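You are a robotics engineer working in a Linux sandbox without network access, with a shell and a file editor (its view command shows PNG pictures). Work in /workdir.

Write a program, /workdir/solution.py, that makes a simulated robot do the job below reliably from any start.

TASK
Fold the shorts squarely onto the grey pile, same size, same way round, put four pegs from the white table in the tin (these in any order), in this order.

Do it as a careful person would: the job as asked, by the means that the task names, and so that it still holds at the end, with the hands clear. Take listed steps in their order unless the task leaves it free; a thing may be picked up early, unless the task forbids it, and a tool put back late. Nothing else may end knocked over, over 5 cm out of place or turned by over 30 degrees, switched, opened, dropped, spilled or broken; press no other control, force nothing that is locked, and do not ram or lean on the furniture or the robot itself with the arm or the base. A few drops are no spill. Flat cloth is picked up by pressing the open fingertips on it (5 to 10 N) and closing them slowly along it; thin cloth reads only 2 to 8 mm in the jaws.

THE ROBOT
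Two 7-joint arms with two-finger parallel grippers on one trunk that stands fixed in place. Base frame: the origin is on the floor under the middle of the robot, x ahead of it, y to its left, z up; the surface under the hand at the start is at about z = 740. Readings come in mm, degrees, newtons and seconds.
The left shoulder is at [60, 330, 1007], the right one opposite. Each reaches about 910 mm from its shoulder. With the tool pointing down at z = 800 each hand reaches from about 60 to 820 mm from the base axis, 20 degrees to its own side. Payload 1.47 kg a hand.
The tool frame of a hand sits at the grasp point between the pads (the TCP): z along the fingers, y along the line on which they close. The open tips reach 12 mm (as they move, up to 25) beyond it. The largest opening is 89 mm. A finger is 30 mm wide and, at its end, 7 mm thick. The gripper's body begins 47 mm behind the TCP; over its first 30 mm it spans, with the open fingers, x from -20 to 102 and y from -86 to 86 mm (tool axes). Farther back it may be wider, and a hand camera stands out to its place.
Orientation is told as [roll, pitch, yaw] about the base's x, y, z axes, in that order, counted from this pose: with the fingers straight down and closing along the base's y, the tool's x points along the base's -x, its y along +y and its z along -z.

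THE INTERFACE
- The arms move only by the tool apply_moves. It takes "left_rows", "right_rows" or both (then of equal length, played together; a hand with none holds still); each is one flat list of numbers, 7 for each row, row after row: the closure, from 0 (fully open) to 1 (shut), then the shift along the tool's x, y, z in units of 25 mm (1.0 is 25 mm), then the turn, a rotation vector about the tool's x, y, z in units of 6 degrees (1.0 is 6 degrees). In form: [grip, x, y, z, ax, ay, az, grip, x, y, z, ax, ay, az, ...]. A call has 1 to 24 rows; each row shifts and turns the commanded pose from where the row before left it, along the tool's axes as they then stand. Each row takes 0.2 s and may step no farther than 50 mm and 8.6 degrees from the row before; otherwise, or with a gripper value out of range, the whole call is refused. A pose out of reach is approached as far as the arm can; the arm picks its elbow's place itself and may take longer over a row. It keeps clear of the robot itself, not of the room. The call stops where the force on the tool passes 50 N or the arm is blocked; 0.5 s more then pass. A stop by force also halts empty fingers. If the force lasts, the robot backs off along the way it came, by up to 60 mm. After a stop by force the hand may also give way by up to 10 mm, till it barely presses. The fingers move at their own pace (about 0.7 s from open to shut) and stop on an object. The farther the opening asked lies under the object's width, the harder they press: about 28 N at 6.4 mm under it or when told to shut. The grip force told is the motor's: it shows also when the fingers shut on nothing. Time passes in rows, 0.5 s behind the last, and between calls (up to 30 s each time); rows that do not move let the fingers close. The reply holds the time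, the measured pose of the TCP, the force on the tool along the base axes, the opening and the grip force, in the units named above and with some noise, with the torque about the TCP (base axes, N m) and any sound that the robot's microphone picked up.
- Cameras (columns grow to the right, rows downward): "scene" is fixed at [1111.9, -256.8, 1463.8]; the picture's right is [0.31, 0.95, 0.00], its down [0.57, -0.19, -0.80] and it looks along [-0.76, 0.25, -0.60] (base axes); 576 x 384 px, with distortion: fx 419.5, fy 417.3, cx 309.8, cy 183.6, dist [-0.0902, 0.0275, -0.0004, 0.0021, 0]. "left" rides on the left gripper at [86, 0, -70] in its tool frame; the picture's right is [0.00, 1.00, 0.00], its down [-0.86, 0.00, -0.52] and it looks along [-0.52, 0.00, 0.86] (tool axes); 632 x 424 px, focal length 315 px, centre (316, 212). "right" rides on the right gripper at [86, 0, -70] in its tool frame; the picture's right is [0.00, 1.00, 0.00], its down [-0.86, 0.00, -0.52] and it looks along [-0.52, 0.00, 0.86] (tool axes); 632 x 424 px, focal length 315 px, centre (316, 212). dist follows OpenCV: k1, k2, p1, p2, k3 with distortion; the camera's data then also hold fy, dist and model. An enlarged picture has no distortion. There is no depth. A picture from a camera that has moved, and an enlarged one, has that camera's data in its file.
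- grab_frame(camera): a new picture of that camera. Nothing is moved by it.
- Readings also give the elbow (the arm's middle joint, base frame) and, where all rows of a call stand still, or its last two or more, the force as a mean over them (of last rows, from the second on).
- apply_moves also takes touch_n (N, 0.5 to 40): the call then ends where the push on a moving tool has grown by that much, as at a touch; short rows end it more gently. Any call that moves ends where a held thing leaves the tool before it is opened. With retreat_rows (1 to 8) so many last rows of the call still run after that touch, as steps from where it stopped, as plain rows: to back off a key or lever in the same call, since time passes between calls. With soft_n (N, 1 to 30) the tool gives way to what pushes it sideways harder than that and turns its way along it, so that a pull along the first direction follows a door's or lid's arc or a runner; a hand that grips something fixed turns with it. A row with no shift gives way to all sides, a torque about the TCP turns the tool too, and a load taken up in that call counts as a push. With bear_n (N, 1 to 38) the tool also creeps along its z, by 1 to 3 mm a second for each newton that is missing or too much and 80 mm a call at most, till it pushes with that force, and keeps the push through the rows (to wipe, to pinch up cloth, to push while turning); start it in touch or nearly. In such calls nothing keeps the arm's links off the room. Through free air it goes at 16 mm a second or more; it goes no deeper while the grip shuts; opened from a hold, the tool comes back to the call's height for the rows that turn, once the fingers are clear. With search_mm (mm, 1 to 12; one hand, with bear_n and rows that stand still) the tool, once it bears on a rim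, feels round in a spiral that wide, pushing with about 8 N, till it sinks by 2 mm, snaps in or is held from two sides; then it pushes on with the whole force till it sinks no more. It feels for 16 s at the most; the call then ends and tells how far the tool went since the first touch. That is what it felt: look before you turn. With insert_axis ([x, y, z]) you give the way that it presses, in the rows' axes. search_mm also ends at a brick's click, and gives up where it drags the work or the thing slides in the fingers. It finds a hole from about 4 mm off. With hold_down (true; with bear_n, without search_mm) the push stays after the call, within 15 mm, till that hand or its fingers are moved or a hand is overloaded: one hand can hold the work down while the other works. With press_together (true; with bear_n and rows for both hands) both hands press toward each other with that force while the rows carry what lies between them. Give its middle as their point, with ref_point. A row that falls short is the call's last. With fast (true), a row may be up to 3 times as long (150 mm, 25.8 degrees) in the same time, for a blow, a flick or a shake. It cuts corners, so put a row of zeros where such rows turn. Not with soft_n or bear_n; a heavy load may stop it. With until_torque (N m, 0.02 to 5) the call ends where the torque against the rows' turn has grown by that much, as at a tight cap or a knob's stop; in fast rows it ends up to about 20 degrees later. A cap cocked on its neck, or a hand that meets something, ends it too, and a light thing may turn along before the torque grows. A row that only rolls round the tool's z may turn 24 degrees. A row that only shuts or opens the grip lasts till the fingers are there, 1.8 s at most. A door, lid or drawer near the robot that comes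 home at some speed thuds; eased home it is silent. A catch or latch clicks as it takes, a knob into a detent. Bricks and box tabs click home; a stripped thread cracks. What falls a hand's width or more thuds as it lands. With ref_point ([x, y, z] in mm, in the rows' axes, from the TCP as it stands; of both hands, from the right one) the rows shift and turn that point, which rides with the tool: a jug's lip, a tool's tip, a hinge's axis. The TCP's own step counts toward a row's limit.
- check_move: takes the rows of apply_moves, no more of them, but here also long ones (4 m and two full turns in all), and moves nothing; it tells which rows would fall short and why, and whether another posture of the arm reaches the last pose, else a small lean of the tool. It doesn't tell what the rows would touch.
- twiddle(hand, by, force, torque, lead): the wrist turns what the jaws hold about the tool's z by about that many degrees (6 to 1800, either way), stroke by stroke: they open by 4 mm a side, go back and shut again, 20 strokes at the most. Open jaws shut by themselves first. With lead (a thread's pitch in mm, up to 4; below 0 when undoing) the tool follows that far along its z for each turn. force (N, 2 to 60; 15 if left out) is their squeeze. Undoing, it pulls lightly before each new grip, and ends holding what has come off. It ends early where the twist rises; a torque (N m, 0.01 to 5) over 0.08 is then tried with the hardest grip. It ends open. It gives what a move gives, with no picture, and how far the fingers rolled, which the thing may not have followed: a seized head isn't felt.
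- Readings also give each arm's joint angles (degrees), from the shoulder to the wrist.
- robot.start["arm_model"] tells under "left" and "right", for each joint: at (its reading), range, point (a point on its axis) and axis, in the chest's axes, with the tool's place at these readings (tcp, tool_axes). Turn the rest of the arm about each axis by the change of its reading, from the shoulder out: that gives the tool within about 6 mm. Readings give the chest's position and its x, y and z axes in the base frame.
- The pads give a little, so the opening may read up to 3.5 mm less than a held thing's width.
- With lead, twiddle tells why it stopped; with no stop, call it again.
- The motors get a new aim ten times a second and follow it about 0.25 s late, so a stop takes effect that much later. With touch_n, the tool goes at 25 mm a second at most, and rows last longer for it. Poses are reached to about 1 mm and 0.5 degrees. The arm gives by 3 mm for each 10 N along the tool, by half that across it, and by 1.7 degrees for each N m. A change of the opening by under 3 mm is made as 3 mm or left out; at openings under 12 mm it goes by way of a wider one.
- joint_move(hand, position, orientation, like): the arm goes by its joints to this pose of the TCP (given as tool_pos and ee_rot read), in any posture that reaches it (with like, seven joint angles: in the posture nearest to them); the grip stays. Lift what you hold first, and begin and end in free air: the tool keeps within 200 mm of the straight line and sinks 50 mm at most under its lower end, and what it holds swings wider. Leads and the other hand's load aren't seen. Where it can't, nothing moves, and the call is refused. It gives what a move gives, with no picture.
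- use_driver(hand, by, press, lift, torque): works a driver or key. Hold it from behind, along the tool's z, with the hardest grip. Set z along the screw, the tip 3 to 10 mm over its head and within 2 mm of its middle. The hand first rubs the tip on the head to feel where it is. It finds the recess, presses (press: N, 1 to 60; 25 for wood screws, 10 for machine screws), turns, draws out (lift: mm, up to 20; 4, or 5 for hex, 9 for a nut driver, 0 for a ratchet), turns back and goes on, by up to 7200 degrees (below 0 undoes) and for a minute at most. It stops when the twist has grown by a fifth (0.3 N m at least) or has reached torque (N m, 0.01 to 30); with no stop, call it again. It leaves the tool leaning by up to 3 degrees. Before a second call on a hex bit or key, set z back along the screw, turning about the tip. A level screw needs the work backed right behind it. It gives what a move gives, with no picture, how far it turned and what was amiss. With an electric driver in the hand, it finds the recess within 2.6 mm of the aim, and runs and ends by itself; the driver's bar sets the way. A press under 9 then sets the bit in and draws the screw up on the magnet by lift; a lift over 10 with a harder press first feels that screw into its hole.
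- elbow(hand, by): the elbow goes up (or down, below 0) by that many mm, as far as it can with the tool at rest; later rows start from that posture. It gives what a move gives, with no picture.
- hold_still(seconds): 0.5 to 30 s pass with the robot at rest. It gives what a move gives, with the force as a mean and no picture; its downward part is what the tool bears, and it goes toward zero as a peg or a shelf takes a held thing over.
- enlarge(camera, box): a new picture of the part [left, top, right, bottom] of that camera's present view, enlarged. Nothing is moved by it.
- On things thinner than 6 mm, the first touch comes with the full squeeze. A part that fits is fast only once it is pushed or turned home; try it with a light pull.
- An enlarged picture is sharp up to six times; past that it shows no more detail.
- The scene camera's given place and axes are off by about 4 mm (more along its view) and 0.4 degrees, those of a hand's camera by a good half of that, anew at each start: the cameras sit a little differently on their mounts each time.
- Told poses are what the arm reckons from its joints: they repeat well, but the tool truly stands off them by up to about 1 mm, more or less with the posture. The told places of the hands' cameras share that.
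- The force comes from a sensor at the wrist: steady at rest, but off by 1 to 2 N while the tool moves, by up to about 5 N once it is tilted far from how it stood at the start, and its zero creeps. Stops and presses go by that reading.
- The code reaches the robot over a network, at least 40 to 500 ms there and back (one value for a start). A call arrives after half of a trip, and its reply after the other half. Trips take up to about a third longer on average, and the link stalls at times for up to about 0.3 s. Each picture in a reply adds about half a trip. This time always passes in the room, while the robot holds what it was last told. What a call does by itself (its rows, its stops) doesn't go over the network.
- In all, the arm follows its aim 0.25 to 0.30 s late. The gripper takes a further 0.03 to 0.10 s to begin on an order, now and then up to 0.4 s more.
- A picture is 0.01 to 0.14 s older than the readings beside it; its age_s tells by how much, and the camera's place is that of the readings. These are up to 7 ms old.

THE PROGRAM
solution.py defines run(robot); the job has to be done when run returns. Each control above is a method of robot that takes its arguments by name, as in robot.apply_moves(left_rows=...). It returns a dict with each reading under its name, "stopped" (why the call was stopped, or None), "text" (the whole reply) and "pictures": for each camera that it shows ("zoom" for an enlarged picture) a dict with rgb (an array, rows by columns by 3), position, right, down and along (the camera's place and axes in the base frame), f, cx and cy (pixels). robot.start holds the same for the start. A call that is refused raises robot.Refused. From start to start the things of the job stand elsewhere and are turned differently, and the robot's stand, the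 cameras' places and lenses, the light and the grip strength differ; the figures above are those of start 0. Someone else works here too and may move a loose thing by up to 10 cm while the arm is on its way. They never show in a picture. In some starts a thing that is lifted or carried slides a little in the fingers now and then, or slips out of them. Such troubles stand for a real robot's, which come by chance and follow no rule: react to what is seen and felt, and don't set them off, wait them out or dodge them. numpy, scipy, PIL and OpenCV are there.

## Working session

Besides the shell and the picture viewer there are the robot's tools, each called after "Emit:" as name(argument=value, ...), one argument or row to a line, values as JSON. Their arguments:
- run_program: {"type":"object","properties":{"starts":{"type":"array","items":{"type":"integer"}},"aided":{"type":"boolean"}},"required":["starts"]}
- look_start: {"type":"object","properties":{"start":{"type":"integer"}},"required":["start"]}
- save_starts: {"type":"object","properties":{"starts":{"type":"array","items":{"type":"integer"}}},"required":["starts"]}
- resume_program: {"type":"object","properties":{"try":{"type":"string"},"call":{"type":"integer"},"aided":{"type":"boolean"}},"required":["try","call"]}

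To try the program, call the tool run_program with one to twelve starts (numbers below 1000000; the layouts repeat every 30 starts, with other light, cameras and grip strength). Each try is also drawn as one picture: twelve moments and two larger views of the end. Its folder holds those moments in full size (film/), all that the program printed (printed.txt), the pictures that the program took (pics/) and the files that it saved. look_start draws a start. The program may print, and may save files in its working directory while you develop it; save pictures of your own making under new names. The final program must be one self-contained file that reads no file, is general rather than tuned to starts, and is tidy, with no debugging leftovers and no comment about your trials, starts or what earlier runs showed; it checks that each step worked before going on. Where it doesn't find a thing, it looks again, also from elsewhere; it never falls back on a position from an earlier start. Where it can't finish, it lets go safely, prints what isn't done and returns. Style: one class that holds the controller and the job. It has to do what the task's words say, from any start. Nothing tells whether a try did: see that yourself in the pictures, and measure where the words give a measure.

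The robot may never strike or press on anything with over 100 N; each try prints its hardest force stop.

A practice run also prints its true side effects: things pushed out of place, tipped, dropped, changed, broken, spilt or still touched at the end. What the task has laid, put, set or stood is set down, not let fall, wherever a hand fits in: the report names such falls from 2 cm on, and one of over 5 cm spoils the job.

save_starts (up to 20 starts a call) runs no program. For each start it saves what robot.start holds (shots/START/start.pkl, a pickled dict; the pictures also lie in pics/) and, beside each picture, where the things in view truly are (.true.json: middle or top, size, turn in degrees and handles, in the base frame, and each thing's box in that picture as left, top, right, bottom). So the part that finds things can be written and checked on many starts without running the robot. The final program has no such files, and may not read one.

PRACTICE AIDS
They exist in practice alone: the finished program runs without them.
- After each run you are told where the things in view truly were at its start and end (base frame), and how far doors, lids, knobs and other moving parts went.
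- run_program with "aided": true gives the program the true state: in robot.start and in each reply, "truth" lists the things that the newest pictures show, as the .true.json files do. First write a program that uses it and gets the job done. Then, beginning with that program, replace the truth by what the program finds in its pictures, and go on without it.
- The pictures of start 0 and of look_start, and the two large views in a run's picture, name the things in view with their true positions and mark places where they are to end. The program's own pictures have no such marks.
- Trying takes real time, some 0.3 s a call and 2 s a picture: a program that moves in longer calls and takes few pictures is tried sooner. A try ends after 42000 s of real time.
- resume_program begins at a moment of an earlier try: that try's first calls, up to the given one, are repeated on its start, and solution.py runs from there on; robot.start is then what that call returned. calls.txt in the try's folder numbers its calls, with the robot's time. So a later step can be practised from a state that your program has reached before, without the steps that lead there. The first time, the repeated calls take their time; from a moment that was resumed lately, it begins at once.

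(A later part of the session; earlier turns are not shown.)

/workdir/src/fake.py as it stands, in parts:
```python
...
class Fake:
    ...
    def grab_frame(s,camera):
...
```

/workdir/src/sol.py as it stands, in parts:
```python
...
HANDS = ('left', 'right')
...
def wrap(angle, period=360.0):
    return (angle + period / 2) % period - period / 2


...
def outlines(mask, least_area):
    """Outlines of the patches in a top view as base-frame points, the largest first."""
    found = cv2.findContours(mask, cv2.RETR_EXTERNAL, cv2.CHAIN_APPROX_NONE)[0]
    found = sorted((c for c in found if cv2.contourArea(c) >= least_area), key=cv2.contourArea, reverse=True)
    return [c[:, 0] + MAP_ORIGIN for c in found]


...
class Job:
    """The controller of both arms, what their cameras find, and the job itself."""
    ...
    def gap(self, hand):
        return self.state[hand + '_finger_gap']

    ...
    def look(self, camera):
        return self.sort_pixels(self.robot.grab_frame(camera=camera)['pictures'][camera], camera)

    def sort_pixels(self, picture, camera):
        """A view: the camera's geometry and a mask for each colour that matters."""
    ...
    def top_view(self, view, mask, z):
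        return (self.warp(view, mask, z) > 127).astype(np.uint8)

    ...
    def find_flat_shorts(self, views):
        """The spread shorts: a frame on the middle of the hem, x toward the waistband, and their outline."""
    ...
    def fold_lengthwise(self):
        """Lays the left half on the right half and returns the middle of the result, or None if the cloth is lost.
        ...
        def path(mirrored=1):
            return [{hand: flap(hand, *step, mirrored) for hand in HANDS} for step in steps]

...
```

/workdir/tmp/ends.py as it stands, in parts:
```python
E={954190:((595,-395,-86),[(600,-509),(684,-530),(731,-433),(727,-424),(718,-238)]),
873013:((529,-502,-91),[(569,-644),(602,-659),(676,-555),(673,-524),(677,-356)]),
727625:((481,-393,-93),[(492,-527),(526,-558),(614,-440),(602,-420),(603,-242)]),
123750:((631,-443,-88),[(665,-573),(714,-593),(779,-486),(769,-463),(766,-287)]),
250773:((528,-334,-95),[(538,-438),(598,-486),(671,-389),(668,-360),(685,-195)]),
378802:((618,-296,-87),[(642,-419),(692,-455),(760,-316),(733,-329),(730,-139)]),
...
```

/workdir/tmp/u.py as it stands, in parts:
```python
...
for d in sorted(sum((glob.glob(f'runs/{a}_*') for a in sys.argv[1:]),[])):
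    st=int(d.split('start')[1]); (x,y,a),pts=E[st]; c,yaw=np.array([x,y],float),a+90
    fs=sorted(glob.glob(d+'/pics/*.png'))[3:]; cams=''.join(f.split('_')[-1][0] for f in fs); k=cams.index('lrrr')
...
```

View /workdir/tmp/a.png

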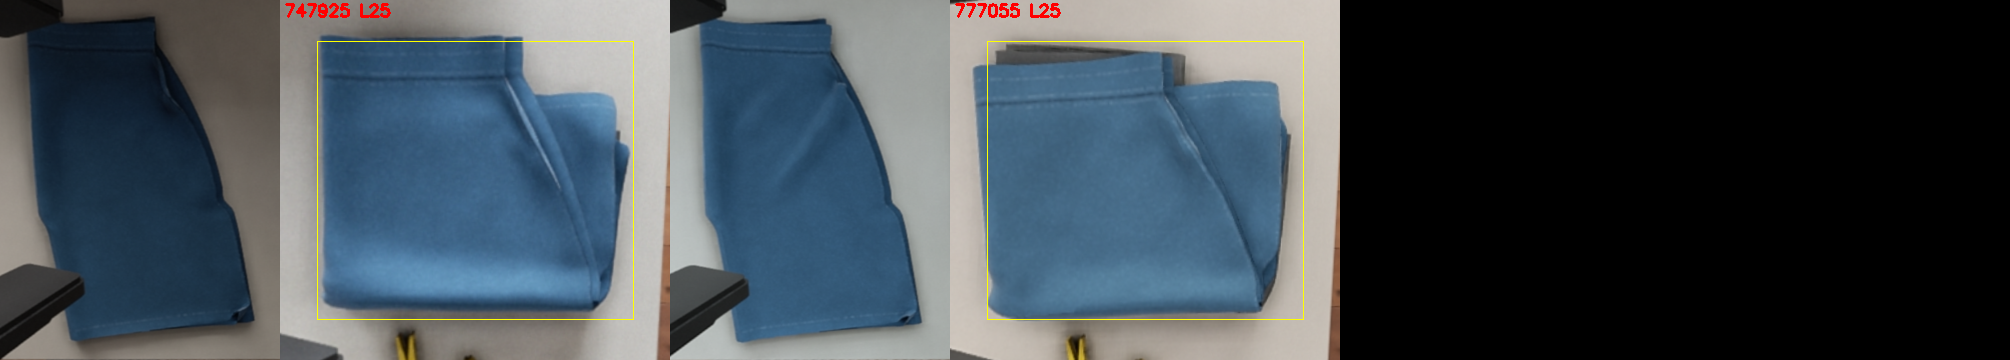

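Emit:
run_program(
  starts=[856282,927452,513848,361541,412547,754134,589193,612343,707453,240458],
)

```text
start 856282: the program ran to its end; ended at 309 s after 152 calls; force stops 0; side effects: none; picture: runs/055_start856282/film.png
truly, at the start (base frame, mm): blue shorts middle [563.0, 170.0, 742.0], its own corners (two of the hem, then the upper outer ends) [[325.0, 488.0, 745.0], [325.0, -147.0, 745.0], [805.0, -28.0, 746.0], [804.0, 365.0, 750.0]], the middle of its top edge [805.0, 170.0, 742.0], 100% lying open; peg middle [386.0, 533.0, 748.0], turned -57.0 degrees; peg tin top [560.0, 527.0, 744.0], turned -90.0 degrees; peg middle [350.0, -189.0, 748.0], turned -11.0 degrees; peg middle [325.0, 580.0, 748.0], turned 84.0 degrees; peg middle [392.0, -308.0, 748.0], turned 152.0 degrees; tin middle [560.0, 527.0, 763.0], turned -90.0 degrees
truly, at the end (base frame, mm): blue shorts middle [608.0, -296.0, 782.0], its own corners (two of the hem, then the upper outer ends) [[643.0, -437.0, 773.0], [706.0, -447.0, 765.0], [760.0, -327.0, 774.0], [751.0, -349.0, 792.0]], the middle of its top edge [741.0, -154.0, 794.0], 30% lying open; peg middle [565.0, 572.0, 752.0], turned 0.0 degrees; peg tin top [564.0, 552.0, 744.0], turned -90.0 degrees; peg middle [562.0, 533.0, 752.0], turned 0.0 degrees; peg middle [547.0, 555.0, 768.0], turned 90.0 degrees; peg middle [585.0, 549.0, 768.0], turned 86.0 degrees; tin middle [564.0, 552.0, 762.0], turned -90.0 degrees; folded grey shorts middle [618.0, -296.0, 764.0], turned -87.0 degrees; folded grey shorts middle [624.0, -289.0, 748.0], turned -90.0 degrees
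truly, parts that move: kitchen scale tare button slides from 0 (shut) to 2 (open) mm: -0 at the start, -0 to -0 on the way, -0 at the end

start 927452: the program ran to its end; ended at 25 s after 21 calls; force stops 0; side effects: none; picture: runs/055_start927452/film.png
truly, at the start (base frame, mm): blue shorts middle [513.0, 70.0, 742.0], its own corners (two of the hem, then the upper outer ends) [[275.0, 388.0, 745.0], [275.0, -247.0, 746.0], [755.0, -129.0, 746.0], [754.0, 265.0, 750.0]], the middle of its top edge [755.0, 70.0, 742.0], 100% lying open; peg middle [294.0, 421.0, 748.0], turned 174.0 degrees; peg tin top [583.0, 462.0, 744.0], turned -173.0 degrees; peg middle [314.0, -371.0, 748.0], turned -177.0 degrees; peg middle [302.0, -287.0, 748.0], turned -1.0 degrees; peg middle [454.0, 421.0, 748.0], turned 144.0 degrees; tin middle [583.0, 462.0, 762.0], turned -173.0 degrees; folded grey shorts middle [516.0, -395.0, 765.0], turned -89.0 degrees; folded grey shorts middle [522.0, -389.0, 749.0], turned -91.0 degrees
truly, at the end (base frame, mm): blue shorts middle [513.0, 70.0, 742.0], its own corners (two of the hem, then the upper outer ends) [[275.0, 388.0, 745.0], [275.0, -247.0, 746.0], [755.0, -129.0, 746.0], [754.0, 265.0, 750.0]], the middle of its top edge [755.0, 70.0, 742.0], 100% lying open; peg middle [294.0, 421.0, 748.0], turned 174.0 degrees; peg tin top [583.0, 462.0, 744.0], turned -173.0 degrees; peg middle [314.0, -371.0, 748.0], turned -177.0 degrees; peg middle [302.0, -287.0, 748.0], turned -1.0 degrees; peg middle [454.0, 421.0, 748.0], turned 144.0 degrees; kitchen scale tare button middle [1005.0, 166.0, 919.0], slid to -0.0 (shut 0.0, open 2.0); kettle lid middle [1145.0, -200.0, 1114.0], turned to -0.0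 degrees (shut 0.0, open 82.0)
truly, parts that move: kettle lid turns from 0 (shut) to 82 (open) degrees: -0 at the start, -0 to -0 on the way, -0 at the end; kettle switch turns from 0 (shut) to 14 (open) degrees: -0 at the start, -0 to -0 on the way, -0 at the end; kitchen scale tare button slides from 0 (shut) to 2 (open) mm: -0 at the start, -0 to -0 on the way, -0 at the end
Not done: fold the shorts onto the pile and put the pegs in the tin; the shorts were not found lying flat.

start 513848: the program ran to its end; ended at 263 s after 158 calls; force stops 0; side effects: none; picture: runs/055_start513848/film.png
truly, at the start (base frame, mm): blue shorts middle [513.0, 70.0, 742.0], its own corners (two of the hem, then the upper outer ends) [[276.0, 388.0, 744.0], [275.0, -248.0, 745.0], [755.0, -129.0, 746.0], [754.0, 265.0, 750.0]], the middle of its top edge [755.0, 70.0, 742.0], 100% lying open; peg middle [324.0, -290.0, 748.0], turned -34.0 degrees; peg tin top [510.0, 427.0, 744.0], turned -90.0 degrees; peg middle [410.0, 436.0, 748.0], turned -74.0 degrees; peg middle [310.0, -358.0, 748.0], turned 179.0 degrees; peg middle [254.0, 323.0, 748.0], turned 78.0 degrees; tin middle [510.0, 427.0, 763.0], turned -90.0 degrees; folded grey shorts middle [529.0, -407.0, 764.0], turned -90.0 degrees
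truly, at the end (base frame, mm): blue shorts middle [520.0, -396.0, 783.0], its own corners (two of the hem, then the upper outer ends) [[546.0, -553.0, 773.0], [603.0, -568.0, 753.0], [651.0, -461.0, 775.0], [663.0, -440.0, 809.0]], the middle of its top edge [669.0, -278.0, 773.0], 32% lying open; peg middle [494.0, 452.0, 768.0], turned 89.0 degrees; peg tin top [511.0, 453.0, 744.0], turned -90.0 degrees; peg middle [532.0, 451.0, 768.0], turned -90.0 degrees; peg middle [513.0, 469.0, 752.0], turned -180.0 degrees; peg middle [511.0, 431.0, 752.0], turned -1.0 degrees; tin middle [511.0, 453.0, 762.0], turned -90.0 degrees; folded grey shorts middle [529.0, -407.0, 764.0], turned -90.0 degrees; folded grey shorts middle [534.0, -400.0, 748.0], turned -92.0 degrees

start 361541: the program ran to its end; ended at 267 s after 147 calls; force stops 0; side effects: none; picture: runs/055_start361541/film.png
truly, at the start (base frame, mm): blue shorts middle [613.0, 70.0, 742.0], its own corners (two of the hem, then the upper outer ends) [[375.0, 388.0, 745.0], [375.0, -247.0, 745.0], [855.0, -128.0, 746.0], [854.0, 265.0, 750.0]], the middle of its top edge [855.0, 70.0, 742.0], 100% lying open; peg middle [349.0, 205.0, 748.0], turned 72.0 degrees; peg tin top [670.0, 465.0, 744.0], turned 11.0 degrees; peg middle [402.0, -365.0, 748.0], turned 154.0 degrees; peg middle [446.0, 436.0, 748.0], turned 28.0 degrees; peg middle [420.0, -285.0, 748.0], turned 26.0 degrees; folded grey shorts middle [678.0, -402.0, 764.0], turned -89.0 degrees; folded grey shorts middle [683.0, -396.0, 748.0], turned -92.0 degrees
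truly, at the end (base frame, mm): blue shorts middle [663.0, -394.0, 783.0], its own corners (two of the hem, then the upper outer ends) [[722.0, -538.0, 773.0], [766.0, -540.0, 750.0], [806.0, -456.0, 776.0], [808.0, -430.0, 802.0]], the middle of its top edge [798.0, -257.0, 775.0], 30% lying open; peg middle [691.0, 470.0, 768.0], turned -79.0 degrees; peg tin top [670.0, 465.0, 744.0], turned 11.0 degrees; peg middle [668.0, 483.0, 752.0], turned -169.0 degrees; peg middle [674.0, 445.0, 752.0], turned 10.0 degrees; peg middle [654.0, 464.0, 768.0], turned 101.0 degrees; tin middle [670.0, 465.0, 762.0], turned 11.0 degrees; folded grey shorts middle [678.0, -402.0, 764.0], turned -89.0 degrees; folded grey shorts middle [683.0, -396.0, 748.0], turned -92.0 degrees
truly, parts that move: kitchen scale tare button slides from 0 (shut) to 2 (open) mm: -0 at the start, -0 to -0 on the way, -0 at the end; kettle switch turns from 0 (shut) to 14 (open) degrees: -0 at the start, -0 to -0 on the way, -0 at the end

start 412547: the program ran to its end; ended at 229 s after 130 calls; force stops 0; side effects: none; picture: runs/055_start412547/film.png
truly, at the start (base frame, mm): blue shorts middle [563.0, -30.0, 742.0], its own corners (two of the hem, then the upper outer ends) [[325.0, 288.0, 744.0], [325.0, -348.0, 744.0], [805.0, -229.0, 745.0], [804.0, 166.0, 750.0]], the middle of its top edge [805.0, -30.0, 742.0], 100% lying open; peg middle [429.0, 335.0, 748.0], turned -72.0 degrees; peg tin top [549.0, 361.0, 744.0], turned -5.0 degrees; peg middle [346.0, 341.0, 748.0], turned -142.0 degrees; peg middle [344.0, -419.0, 748.0], turned -31.0 degrees; peg middle [354.0, -552.0, 748.0], turned 116.0 degrees; tin middle [549.0, 361.0, 762.0], turned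 -5.0 degrees; folded grey shorts middle [574.0, -502.0, 764.0], turned -89.0 degrees; folded grey shorts middle [579.0, -495.0, 748.0], turned -92.0 degrees
truly, at the end (base frame, mm): blue shorts middle [563.0, -480.0, 781.0], its own corners (two of the hem, then the upper outer ends) [[620.0, -629.0, 773.0], [649.0, -659.0, 759.0], [713.0, -541.0, 774.0], [706.0, -518.0, 800.0]], the middle of its top edge [704.0, -343.0, 779.0], 31% lying open; peg middle [530.0, 362.0, 768.0], turned 85.0 degrees; peg tin top [549.0, 361.0, 744.0], turned -5.0 degrees; peg middle [569.0, 360.0, 768.0], turned -94.0 degrees; peg middle [548.0, 378.0, 752.0], turned 175.0 degrees; peg middle [546.0, 341.0, 752.0], turned -6.0 degrees; tin middle [549.0, 361.0, 762.0], turned -5.0 degrees; folded grey shorts middle [574.0, -502.0, 764.0], turned -89.0 degrees; folded grey shorts middle [579.0, -495.0, 748.0], turned -92.0 degrees

start 754134: the program ran to its end; ended at 210 s after 106 calls; force stops 0; side effects: none; picture: runs/055_start754134/film.png
truly, at the start (base frame, mm): blue shorts middle [463.0, 170.0, 742.0], its own corners (two of the hem, then the upper outer ends) [[225.0, 488.0, 745.0], [225.0, -147.0, 746.0], [705.0, -29.0, 746.0], [704.0, 365.0, 750.0]], the middle of its top edge [705.0, 170.0, 742.0], 100% lying open; peg middle [440.0, 560.0, 748.0], turned -97.0 degrees; peg tin top [563.0, 568.0, 744.0], turned -79.0 degrees; peg middle [258.0, -230.0, 748.0], turned -165.0 degrees; peg middle [363.0, 558.0, 748.0], turned -157.0 degrees; peg middle [207.0, -150.0, 748.0], turned -93.0 degrees; tin middle [563.0, 568.0, 762.0], turned -79.0 degrees; folded grey shorts middle [466.0, -295.0, 765.0], turned -89.0 degrees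; folded grey shorts middle [472.0, -289.0, 749.0], turned -91.0 degrees
truly, at the end (base frame, mm): blue shorts middle [476.0, -272.0, 781.0], its own corners (two of the hem, then the upper outer ends) [[493.0, -445.0, 775.0], [532.0, -456.0, 749.0], [615.0, -356.0, 774.0], [611.0, -331.0, 801.0]], the middle of its top edge [638.0, -158.0, 777.0], 32% lying open; peg middle [557.0, 588.0, 752.0], turned -169.0 degrees; peg tin top [563.0, 568.0, 744.0], turned -79.0 degrees; peg middle [565.0, 551.0, 752.0], turned -169.0 degrees; peg middle [542.0, 569.0, 768.0], turned 101.0 degrees; peg middle [581.0, 573.0, 768.0], turned -79.0 degrees; tin middle [563.0, 568.0, 762.0], turned -79.0 degrees; folded grey shorts middle [484.0, -282.0, 764.0], turned -98.0 degrees; folded grey shorts middle [490.0, -276.0, 748.0], turned -100.0 degrees
truly, parts that move: kitchen scale tare button slides from 0 (shut) to 2 (open) mm: -0 at the start, -0 to -0 on the way, -0 at the end

start 589193: the program ran to its end; ended at 95 s after 56 calls; force stops 0; side effects: none; picture: runs/055_start589193/film.png
truly, at the start (base frame, mm): blue shorts middle [513.0, -30.0, 742.0], its own corners (two of the hem, then the upper outer ends) [[275.0, 288.0, 744.0], [276.0, -348.0, 744.0], [755.0, -229.0, 745.0], [754.0, 166.0, 750.0]], the middle of its top edge [755.0, -30.0, 742.0], 100% lying open; peg middle [313.0, -373.0, 748.0], turned -11.0 degrees; peg tin top [510.0, 327.0, 744.0], turned -90.0 degrees; peg middle [670.0, 290.0, 748.0], turned -60.0 degrees; peg middle [256.0, 232.0, 748.0], turned 89.0 degrees; peg middle [330.0, -449.0, 748.0], turned -158.0 degrees; tin middle [510.0, 327.0, 763.0], turned -90.0 degrees; folded grey shorts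 middle [537.0, -493.0, 765.0], turned -88.0 degrees; folded grey shorts middle [542.0, -486.0, 749.0], turned -90.0 degrees
truly, at the end (base frame, mm): blue shorts middle [528.0, -57.0, 747.0], its own corners (two of the hem, then the upper outer ends) [[336.0, 83.0, 748.0], [277.0, -345.0, 744.0], [753.0, -219.0, 745.0], [691.0, 151.0, 746.0]], the middle of its top edge [750.0, -20.0, 742.0], 73% lying open; peg middle [313.0, -373.0, 748.0], turned -11.0 degrees; peg tin top [508.0, 359.0, 744.0], turned -90.0 degrees; peg middle [670.0, 290.0, 748.0], turned -60.0 degrees; peg middle [256.0, 232.0, 748.0], turned 89.0 degrees; peg middle [330.0, -449.0, 748.0], turned -158.0 degrees
truly, parts that move: kitchen scale tare button slides from 0 (shut) to 2 (open) mm: -0 at the start, -0 to -0 on the way, -0 at the end
Not done: fold the shorts onto the pile and put the pegs in the tin; the shorts were not found lying flat.

start 612343: the program ran to its end; ended at 268 s after 148 calls; force stops 0; side effects: none; picture: runs/055_start612343/film.png
truly, at the start (base frame, mm): blue shorts middle [513.0, -30.0, 742.0], its own corners (two of the hem, then the upper outer ends) [[275.0, 288.0, 744.0], [275.0, -348.0, 745.0], [755.0, -229.0, 745.0], [754.0, 166.0, 750.0]], the middle of its top edge [755.0, -30.0, 742.0], 100% lying open; peg middle [272.0, 363.0, 748.0], turned 27.0 degrees; peg tin top [510.0, 327.0, 744.0], turned -90.0 degrees; peg middle [308.0, -391.0, 748.0], turned 180.0 degrees; peg middle [360.0, 322.0, 748.0], turned -20.0 degrees; peg middle [262.0, -527.0, 748.0], turned -62.0 degrees; tin middle [510.0, 327.0, 763.0], turned -90.0 degrees; folded grey shorts middle [529.0, -502.0, 764.0], turned -91.0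 degrees; folded grey shorts middle [535.0, -496.0, 748.0], turned -93.0 degrees
truly, at the end (base frame, mm): blue shorts middle [520.0, -484.0, 781.0], its own corners (two of the hem, then the upper outer ends) [[560.0, -631.0, 773.0], [600.0, -668.0, 749.0], [665.0, -542.0, 775.0], [669.0, -516.0, 794.0]], the middle of its top edge [658.0, -343.0, 774.0], 32% lying open; peg middle [493.0, 352.0, 768.0], turned 90.0 degrees; peg tin top [513.0, 353.0, 744.0], turned -90.0 degrees; peg middle [532.0, 353.0, 768.0], turned -90.0 degrees; peg middle [511.0, 374.0, 752.0], turned 0.0 degrees; peg middle [514.0, 337.0, 752.0], turned 0.0 degrees; tin middle [513.0, 353.0, 762.0], turned -90.0 degrees; folded grey shorts middle [529.0, -502.0, 764.0], turned -91.0 degrees; folded grey shorts middle [535.0, -496.0, 748.0], turned -93.0 degrees

start 707453: the program ran to its end; ended at 306 s after 170 calls; force stops 0; side effects: none; picture: runs/055_start707453/film.png
truly, at the start (base frame, mm): blue shorts middle [513.0, -30.0, 742.0], its own corners (two of the hem, then the upper outer ends) [[275.0, 288.0, 744.0], [276.0, -348.0, 744.0], [755.0, -229.0, 745.0], [754.0, 166.0, 750.0]], the middle of its top edge [755.0, -30.0, 742.0], 100% lying open; peg middle [313.0, -373.0, 748.0], turned -11.0 degrees; peg tin top [510.0, 327.0, 744.0], turned -90.0 degrees; peg middle [670.0, 290.0, 748.0], turned -60.0 degrees; peg middle [256.0, 232.0, 748.0], turned 89.0 degrees; peg middle [330.0, -449.0, 748.0], turned -158.0 degrees; tin middle [510.0, 327.0, 763.0], turned -90.0 degrees; folded grey shorts middle [537.0, -493.0, 765.0], turned -88.0 degrees; folded grey shorts middle [542.0, -486.0, 749.0], turned -90.0 degrees
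truly, at the end (base frame, mm): blue shorts middle [522.0, -475.0, 781.0], its own corners (two of the hem, then the upper outer ends) [[577.0, -637.0, 773.0], [616.0, -651.0, 765.0], [679.0, -527.0, 776.0], [673.0, -495.0, 799.0]], the middle of its top edge [656.0, -329.0, 774.0], 32% lying open; peg middle [509.0, 337.0, 752.0], turned 0.0 degrees; peg tin top [507.0, 357.0, 744.0], turned -90.0 degrees; peg middle [487.0, 357.0, 768.0], turned 90.0 degrees; peg middle [525.0, 356.0, 768.0], turned -90.0 degrees; peg middle [507.0, 375.0, 752.0], turned 0.0 degrees; tin middle [507.0, 357.0, 762.0], turned -90.0 degrees; folded grey shorts middle [537.0, -493.0, 764.0], turned -88.0 degrees; folded grey shorts middle [542.0, -486.0, 748.0], turned -90.0 degrees

start 240458: the program ran to its end; ended at 274 s after 137 calls; force stops 0; side effects: none; picture: runs/055_start240458/film.png
truly, at the start (base frame, mm): blue shorts middle [513.0, 70.0, 742.0], its own corners (two of the hem, then the upper outer ends) [[276.0, 388.0, 744.0], [275.0, -248.0, 745.0], [755.0, -129.0, 746.0], [754.0, 265.0, 750.0]], the middle of its top edge [755.0, 70.0, 742.0], 100% lying open; peg middle [324.0, -290.0, 748.0], turned -34.0 degrees; peg tin top [510.0, 427.0, 744.0], turned -90.0 degrees; peg middle [410.0, 436.0, 748.0], turned -74.0 degrees; peg middle [310.0, -358.0, 748.0], turned 179.0 degrees; peg middle [254.0, 323.0, 748.0], turned 78.0 degrees; tin middle [510.0, 427.0, 763.0], turned -90.0 degrees; folded grey shorts middle [529.0, -407.0, 764.0], turned -90.0 degrees; folded grey shorts middle [534.0, -400.0, 748.0], turned -92.0 degrees
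truly, at the end (base frame, mm): blue shorts middle [517.0, -390.0, 781.0], its own corners (two of the hem, then the upper outer ends) [[566.0, -554.0, 775.0], [607.0, -550.0, 759.0], [660.0, -467.0, 775.0], [667.0, -420.0, 797.0]], the middle of its top edge [662.0, -268.0, 774.0], 32% lying open; peg middle [528.0, 458.0, 768.0], turned -90.0 degrees; peg tin top [509.0, 457.0, 744.0], turned -90.0 degrees; peg middle [507.0, 474.0, 752.0], turned 1.0 degrees; peg middle [508.0, 437.0, 752.0], turned 180.0 degrees; peg middle [490.0, 459.0, 768.0], turned 91.0 degrees; tin middle [509.0, 457.0, 762.0], turned -90.0 degrees; folded grey shorts middle [529.0, -407.0, 764.0], turned -90.0 degrees; folded grey shorts middle [534.0, -400.0, 748.0], turned -92.0 degrees
```

```bash
cd /workdir && cat >> tmp/ends.py <<'E'
E.update({856282:((618,-296,-87),[(643,-437),(706,-447),(760,-327),(751,-349),(741,-154)]),
513848:((529,-407,-90),[(546,-553),(603,-568),(651,-461),(663,-440),(669,-278)]),
361541:((678,-402,-89),[(722,-538),(766,-540),(806,-456),(808,-430),(798,-257)]),
412547:((574,-502,-89),[(620,-629),(649,-659),(713,-541),(706,-518),(704,-343)]),
754134:((484,-282,-98),[(493,-445),(532,-456),(615,-356),(611,-331),(638,-158)]),
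612343:((529,-502,-91),[(560,-631),(600,-668),(665,-542),(669,-516),(658,-343)]),
707453:((537,-493,-88),[(577,-637),(616,-651),(679,-527),(673,-495),(656,-329)]),
240458:((529,-407,-90),[(566,-554),(607,-550),(660,-467),(667,-420),(662,-268)])})
E
sed -i "s/    st=int(d.split('start')\[1\]); (x,y,a),pts=E\[st\]/    st=int(d.split('start')[1])\n    if st not in E: continue\n    (x,y,a),pts=E[st]/" tmp/u.py; python tmp/u.py 055; ls runs/055_start927452/pics | grep png | tr '\n' ' '; echo; ls runs/055_start589193/pics | grep png | tr '\n' ' '; cut -c1-150 runs/055_start589193/calls.txt | sed -n 15,42p
```

```text
240458  L8  outline n,r,f,l [-6 -8  6  0] size [ 0. -7.] true corners r,f,l [-12  -1 -20] [[37, -147], [78, -143], [131, -60], [138, -13], [133, 139]]
361541  L11 outline n,r,f,l [  8 -11  -3  -7] size [  5. -19.] true corners r,f,l [-19 -10 -16] [[42, -137], [86, -140], [127, -56], [129, -30], [123, 143]]
412547  L17 outline n,r,f,l [-2 -9 -2  9] size [-4.  1.] true corners r,f,l [ 0 -1 -2] [[44, -128], [72, -158], [138, -41], [132, -18], [133, 157]]
513848  L8  outline n,r,f,l [  0   2   5 -10] size [ 5. -8.] true corners r,f,l [  2   1 -30] [[17, -146], [74, -161], [122, -54], [134, -33], [140, 129]]
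612343  L13 outline n,r,f,l [-6 -3  4 12] size [-2.  8.] true corners r,f,l [6 1 3] [[33, -128], [74, -165], [137, -38], [140, -12], [126, 161]]
707453  L23 outline n,r,f,l [-4  2  1  8] size [-3. 10.] true corners r,f,l [2 2 1] [[35, -145], [73, -161], [141, -39], [136, -7], [125, 160]]
754134  L24 outline n,r,f,l [-4  5  0  0] size [-3.  5.] true corners r,f,l [  7   1 -14] [[32, -160], [72, -166], [140, -55], [133, -31], [135, 144]]
856282  L22 outline n,r,f,l [ -5  -3   0 -14] size [ -5. -17.] true corners r,f,l [ -3   1 -23] [[18, -142], [80, -155], [140, -38], [130, -60], [130, 135]]
000_left.png 000_right.png 000_scene.png 005_left.png 006_right.png 007_scene.png 010_left.png 011_right.png 012_scene.png 015_left.png 016_right.png 017_scene.png 020_left.png 021_right.png 022_scene.png 
000_left.png 000_right.png 000_scene.png 005_left.png 006_right.png 008_left.png 029_left.png 030_right.png 051_left.png 052_right.png 053_scene.png 056_left.png 057_right.png 058_scene.png 061_left.png 062_right.png 063_scene.png 066_left.png 067_right.png 068_scene.png 15 34.1 s apply_moves
16 36.4 s apply_moves
17 38.0 s apply_moves
18 39.3 s apply_moves
19 40.4 s apply_moves
20 43.9 s joint_move
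21 47.0 s joint_move
22 47.2 s grab_frame
23 47.5 s grab_frame
24 50.7 s joint_move
25 54.0 s joint_move
26 55.1 s apply_moves
27 56.2 s apply_moves
28 57.3 s apply_moves
29 58.8 s apply_moves
30 61.3 s apply_moves
31 64.6 s apply_moves
32 66.4 s apply_moves
33 71.6 s apply_moves
34 72.9 s apply_moves
35 74.4 s apply_moves
36 79.7 s joint_move
37 82.6 s joint_move
38 82.8 s grab_frame
39 83.2 s grab_frame
40 83.5 s grab_frame
41 85.2 s joint_move
42 86.5 s joint_move
```

View /workdir/tmp/a.png

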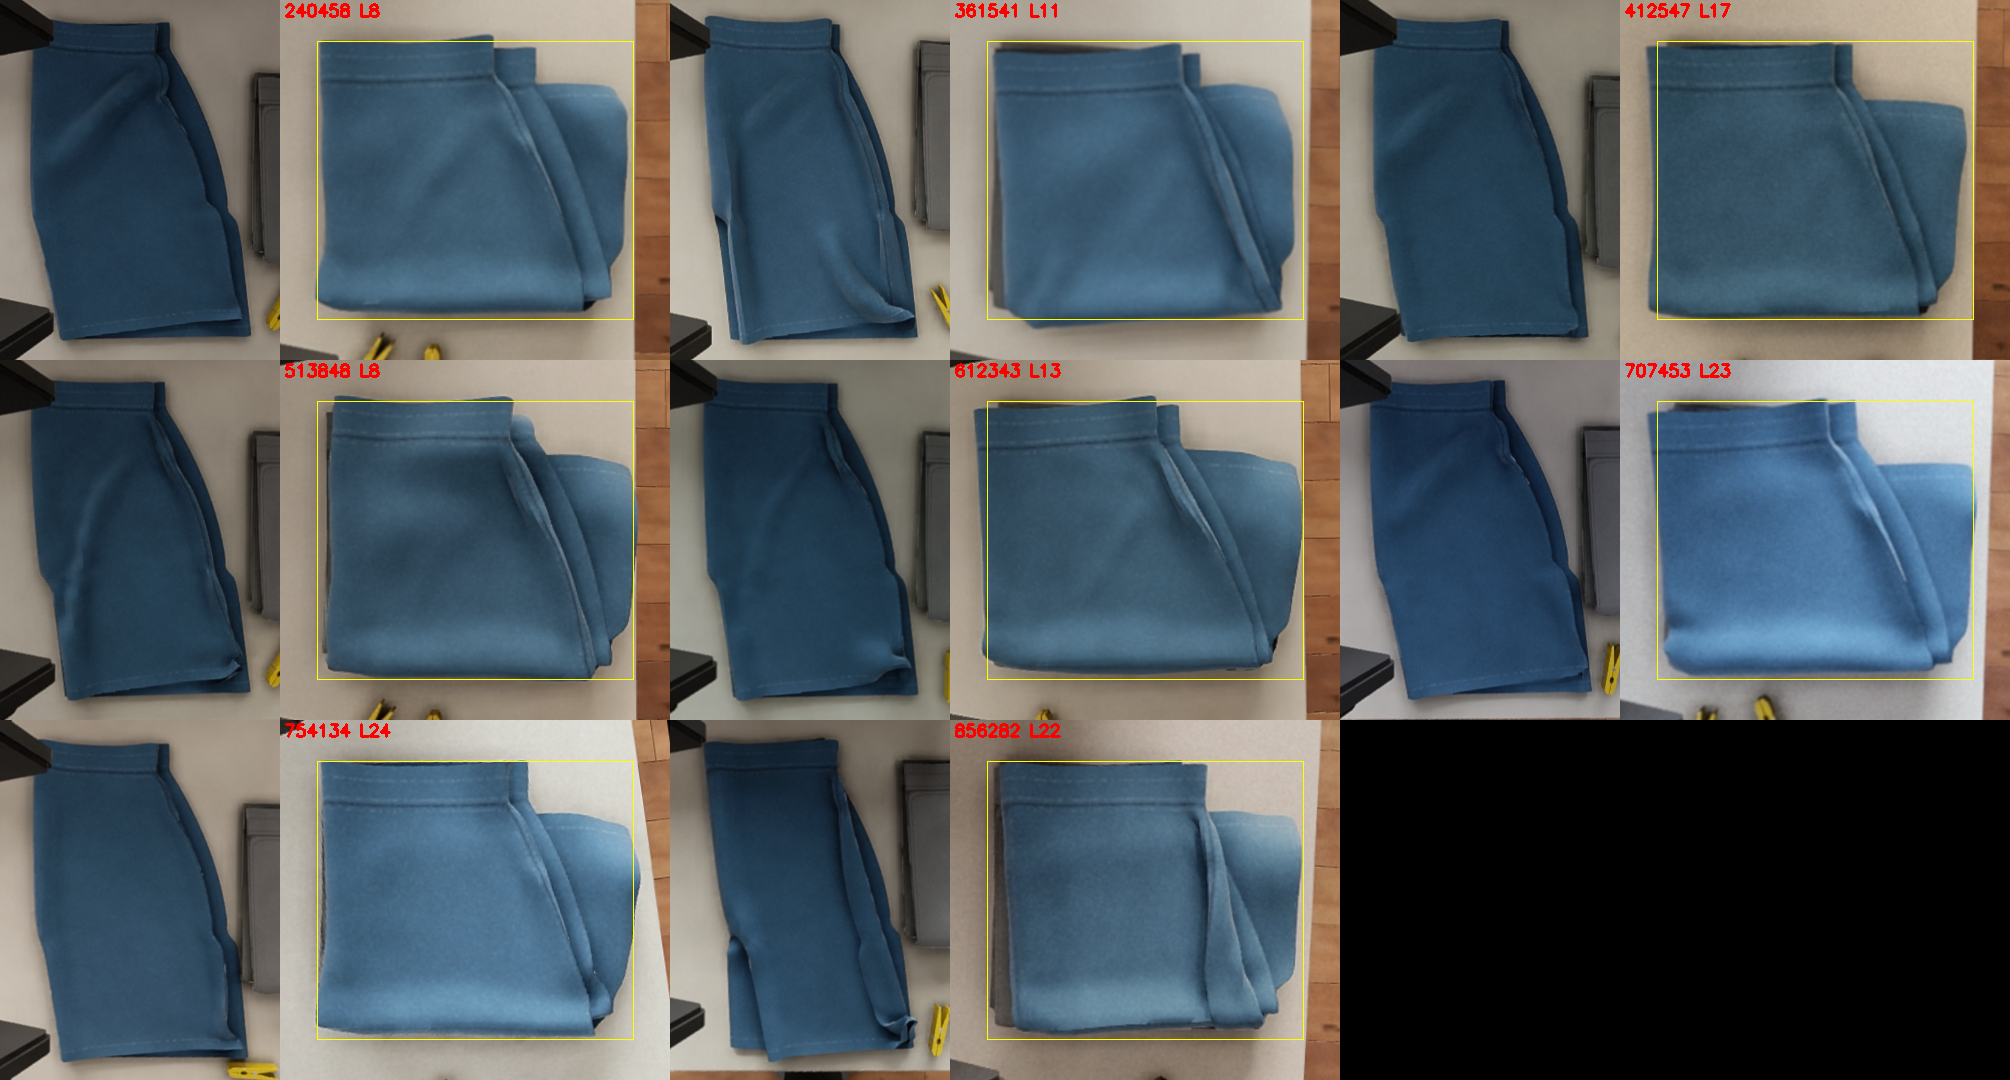

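View /workdir/runs/055_start589193/film.png

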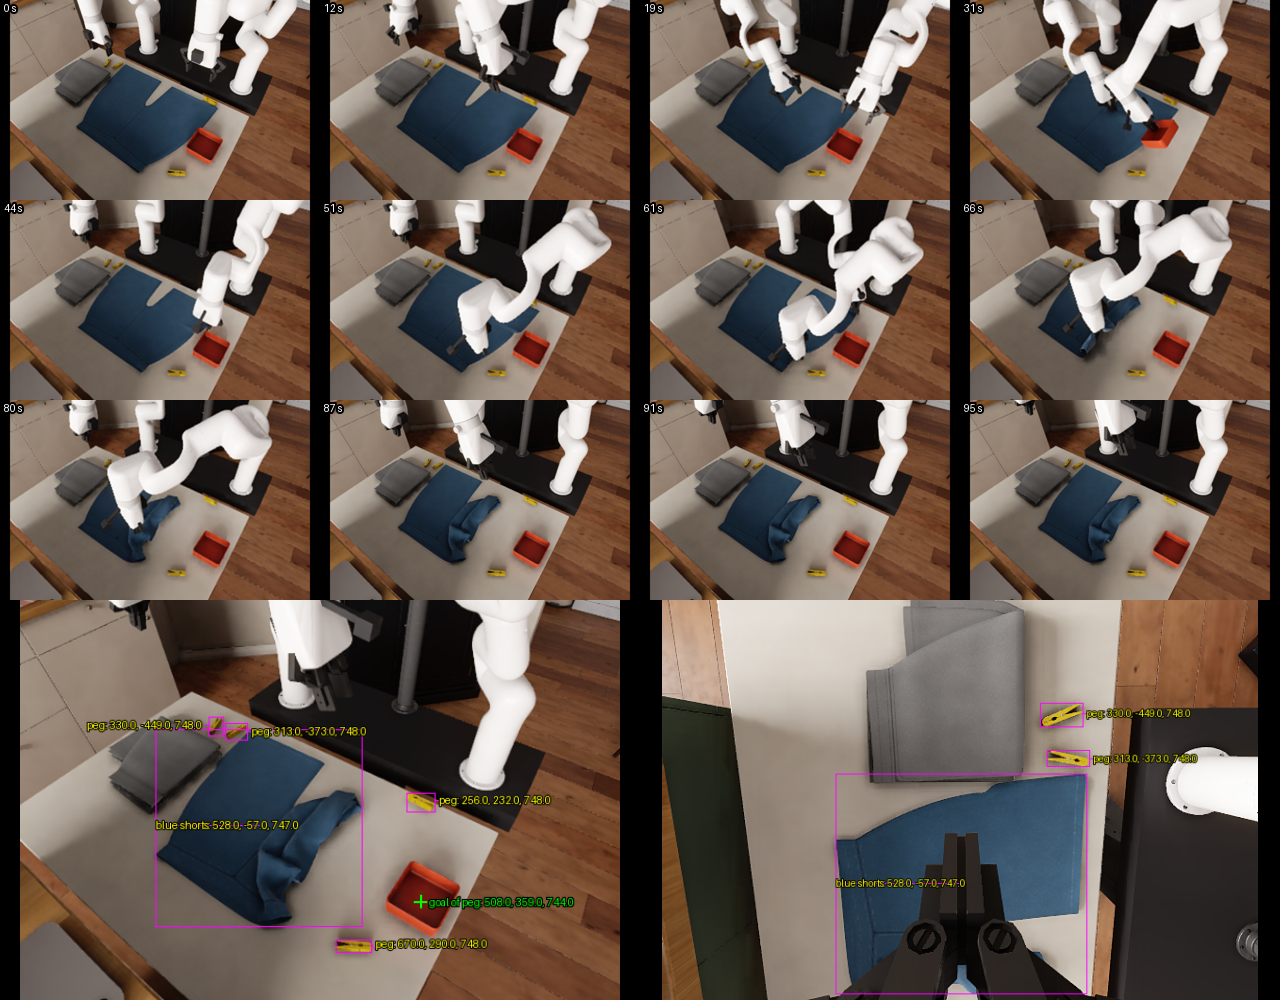

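```bash
cd /workdir && cat tmp/f1.py; python - <<'E'
import sys,glob,json,cv2,numpy as np
sys.path.insert(0,'src')
from sol import *
class R: start={'left_finger_gap':89,'right_finger_gap':89}
j=Job(R)
def load(f):
    p=json.load(open(f[:-3]+'json')); p['rgb']=cv2.imread(f)[...,::-1].copy(); return p
d='runs/055_start927452/pics/'
P=[load(d+f) for f in('005_left.png','006_right.png')]
V=[j.sort_pixels(p,c) for p,c in zip(P,HANDS)]
S=j.find_flat_shorts(V); print({k:v for k,v in S.items() if k!='outline'})
cv2.imwrite('tmp/b.png',np.vstack([np.hstack([p['rgb'][...,::-1] for p in P]),np.hstack([cv2.cvtColor(v['blue'],cv2.COLOR_GRAY2BGR) for v in V])]))
E
```

```text
# resume build: first fold from the end of the last survey. usage: f1.py RUNDIR "dict(...)" [source]
import sys,glob,json,cv2,numpy as np
sys.path.insert(0,'/workdir/src')
from sol import *
srcf=sys.argv[2] if len(sys.argv)>2 else '/workdir/src/sol.py'
V=sys.argv[1]
class R: start={'left_finger_gap':89,'right_finger_gap':89}
j=Job(R)
def load(f):
    p=json.load(open(f[:-3]+'json')); p['rgb']=cv2.imread(f)[...,::-1].copy(); return p
dev='''
class Dev(Job):
    def rep(self,tag,cams=('scene',)):
        S=None
        for c in cams:
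            l=self.robot.grab_frame(camera=c); S=[t for t in l['truth'] if t['name']=='blue shorts'] or S
        if S: print(tag,'top',S[0]['top_z'],to_frame(S[0]['own_corners'],self.shorts['centre'],self.shorts['yaw']).round().astype(int).tolist(),to_frame(S[0]['neck'],self.shorts['centre'],self.shorts['yaw']).round().tolist(),[self.gap(h) for h in HANDS])
    def go(self,*keys,**k):
        if V.get('split') and len(keys)==27:
            self.rep('pinched'); a=0
            for b in V['split']+[27]:
                r=Job.go(self,*keys[a:b],**k); self.rep('phase %.2f'%(b/13),('left','right','scene')); a=b
            return r
        return Job.go(self,*keys,**k)
    def run(self):
        self.opening={h:0.0 if self.gap(h)<1 else round(self.gap(h)) for h in HANDS}
        self.shorts=self.find_flat_shorts([self.look(h) for h in HANDS])
        half=self.measure_for_pile(self.fold_lengthwise()); self.rep('half'); print('size',half['size'].round())
        if V.get('full'):
            self.fold_onto_pile(half); print(self.misfit().round())
V=%s
'''.replace('%.2f','%%.2f').replace("'%(b","'%%(b")%V
open('/workdir/solution.py','w').write(open(srcf).read()+dev+'\nVAR={}\n'+open('/workdir/src/wrap.py').read())
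{'centre': array([403.,  68.]), 'yaw': 0.8172880660181753, 'hem': [array([436., 376.]), array([ 370., -240.])], 'length': np.float64(350.5356615239026), 'whole': np.False_}
```

View /workdir/tmp/b.png

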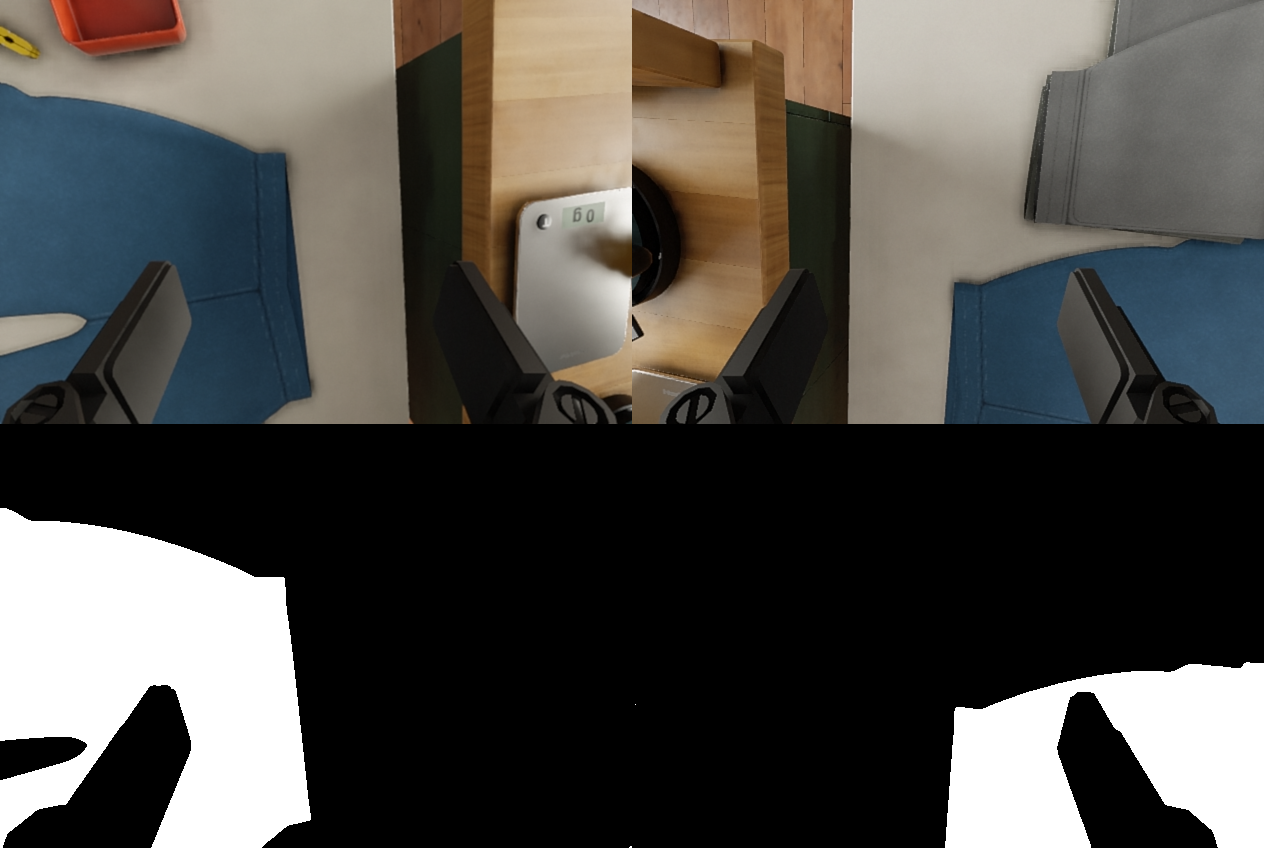

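```bash
cd /workdir && python - <<'E'
import sys,glob,json,cv2,numpy as np
sys.path.insert(0,'src')
from sol import *
class R: start={'left_finger_gap':89,'right_finger_gap':89}
j=Job(R)
def load(f):
    p=json.load(open(f[:-3]+'json')); p['rgb']=cv2.imread(f)[...,::-1].copy(); return p
d='runs/055_start927452/pics/'
P=[load(d+f) for f in('000_scene.png','007_scene.png')]
V=[j.sort_pixels(p,'scene') for p in P]
for v in V:
    for o in outlines(j.top_view(v,v['blue'],745),500): print(len(o),o.min(0),o.max(0),cv2.contourArea(o.astype(np.float32)))
cv2.imwrite('tmp/b.png',np.vstack([np.hstack([p['rgb'][...,::-1] for p in P]),np.hstack([cv2.cvtColor(v['blue'],cv2.COLOR_GRAY2BGR) for v in V])]))
E
python - <<'E'
dev='''
class Dev(Job):
    def run(self):
        self.opening={h:0.0 if self.gap(h)<1 else round(self.gap(h)) for h in HANDS}
        self.shorts=self.find_flat_shorts([self.look(h) for h in HANDS])
        print(self.fold_lengthwise()); self.robot.grab_frame(camera='scene')
'''
open('/workdir/solution.py','w').write(open('/workdir/src/sol.py').read()+dev+'\nVAR={}\n'+open('/workdir/src/wrap.py').read())
E
```

```text
2268 [ 282. -234.] [765. 393.] 243680.0
825 [ 926. -440.] [1149. -224.] 22044.5
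2270 [ 282. -234.] [765. 393.] 237566.0
797 [ 927. -440.] [1149. -226.] 21565.5
```

View /workdir/tmp/b.png

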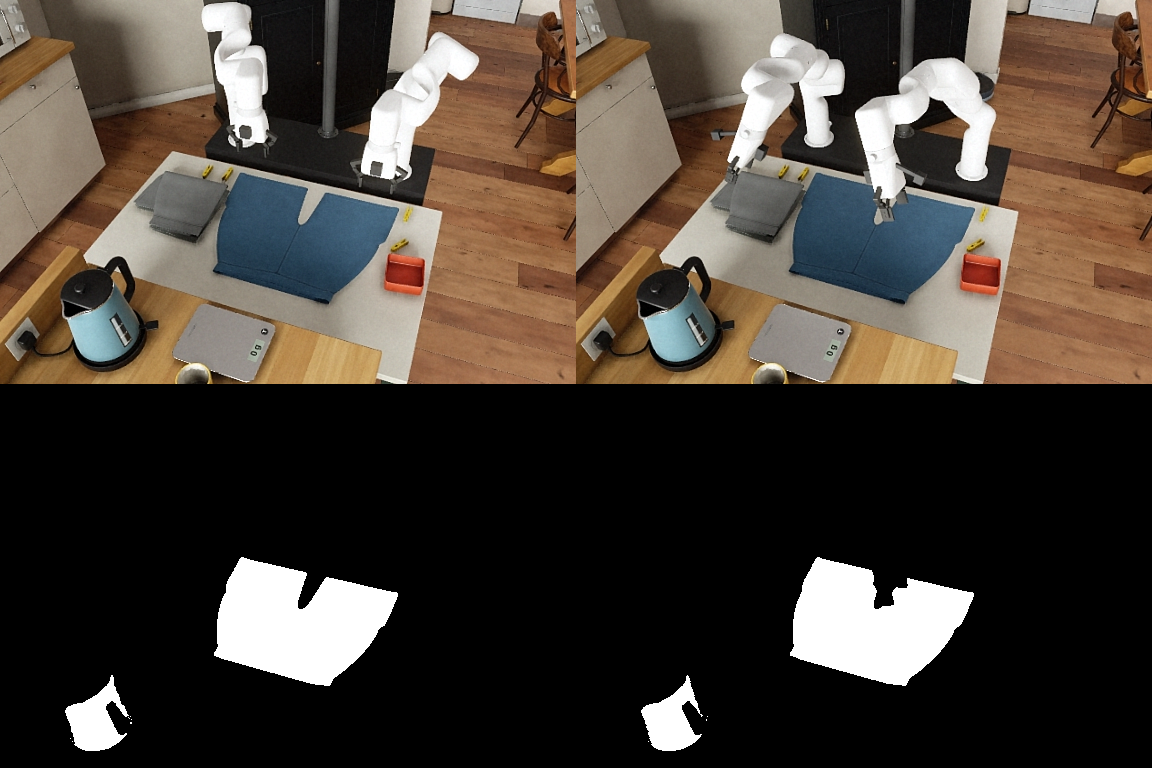

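Emit:
resume_program(
  try="055_start589193",
  call=21,
  aided=true,
)

```text
start 589193: the program ran to its end; ended at 73 s after 13 calls; force stops 0; side effects: none; picture: runs/056_start589193/film.png
truly, at the start (base frame, mm): blue shorts middle [513.0, -30.0, 742.0], its own corners (two of the hem, then the upper outer ends) [[275.0, 288.0, 744.0], [276.0, -348.0, 744.0], [755.0, -229.0, 745.0], [754.0, 166.0, 750.0]], the middle of its top edge [755.0, -30.0, 742.0], 100% lying open; peg middle [313.0, -373.0, 748.0], turned -11.0 degrees; peg tin top [510.0, 327.0, 744.0], turned -90.0 degrees; peg middle [670.0, 290.0, 748.0], turned -60.0 degrees; peg middle [256.0, 232.0, 748.0], turned 89.0 degrees; peg middle [330.0, -449.0, 748.0], turned -158.0 degrees; tin middle [510.0, 327.0, 763.0], turned -90.0 degrees; folded grey shorts middle [537.0, -493.0, 765.0], turned -88.0 degrees; folded grey shorts middle [542.0, -486.0, 749.0], turned -90.0 degrees
truly, at the end (base frame, mm): blue shorts middle [512.0, -155.0, 746.0], its own corners (two of the hem, then the upper outer ends) [[308.0, -321.0, 758.0], [277.0, -345.0, 744.0], [752.0, -219.0, 745.0], [739.0, -197.0, 766.0]], the middle of its top edge [750.0, -20.0, 745.0], 53% lying open; peg middle [313.0, -373.0, 748.0], turned -11.0 degrees; peg tin top [508.0, 359.0, 744.0], turned -90.0 degrees; peg middle [670.0, 290.0, 748.0], turned -60.0 degrees; peg middle [256.0, 232.0, 748.0], turned 89.0 degrees; peg middle [330.0, -449.0, 748.0], turned -158.0 degrees; folded grey shorts middle [542.0, -486.0, 748.0], turned -90.0 degrees; folded grey shorts middle [537.0, -493.0, 764.0], turned -88.0 degrees
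truly, parts that move: kitchen scale tare button slides from 0 (shut) to 2 (open) mm: -0 at the start, -0 to -0 on the way, -0 at the end
[ 520.51696575 -170.77010021    0.        ]
```

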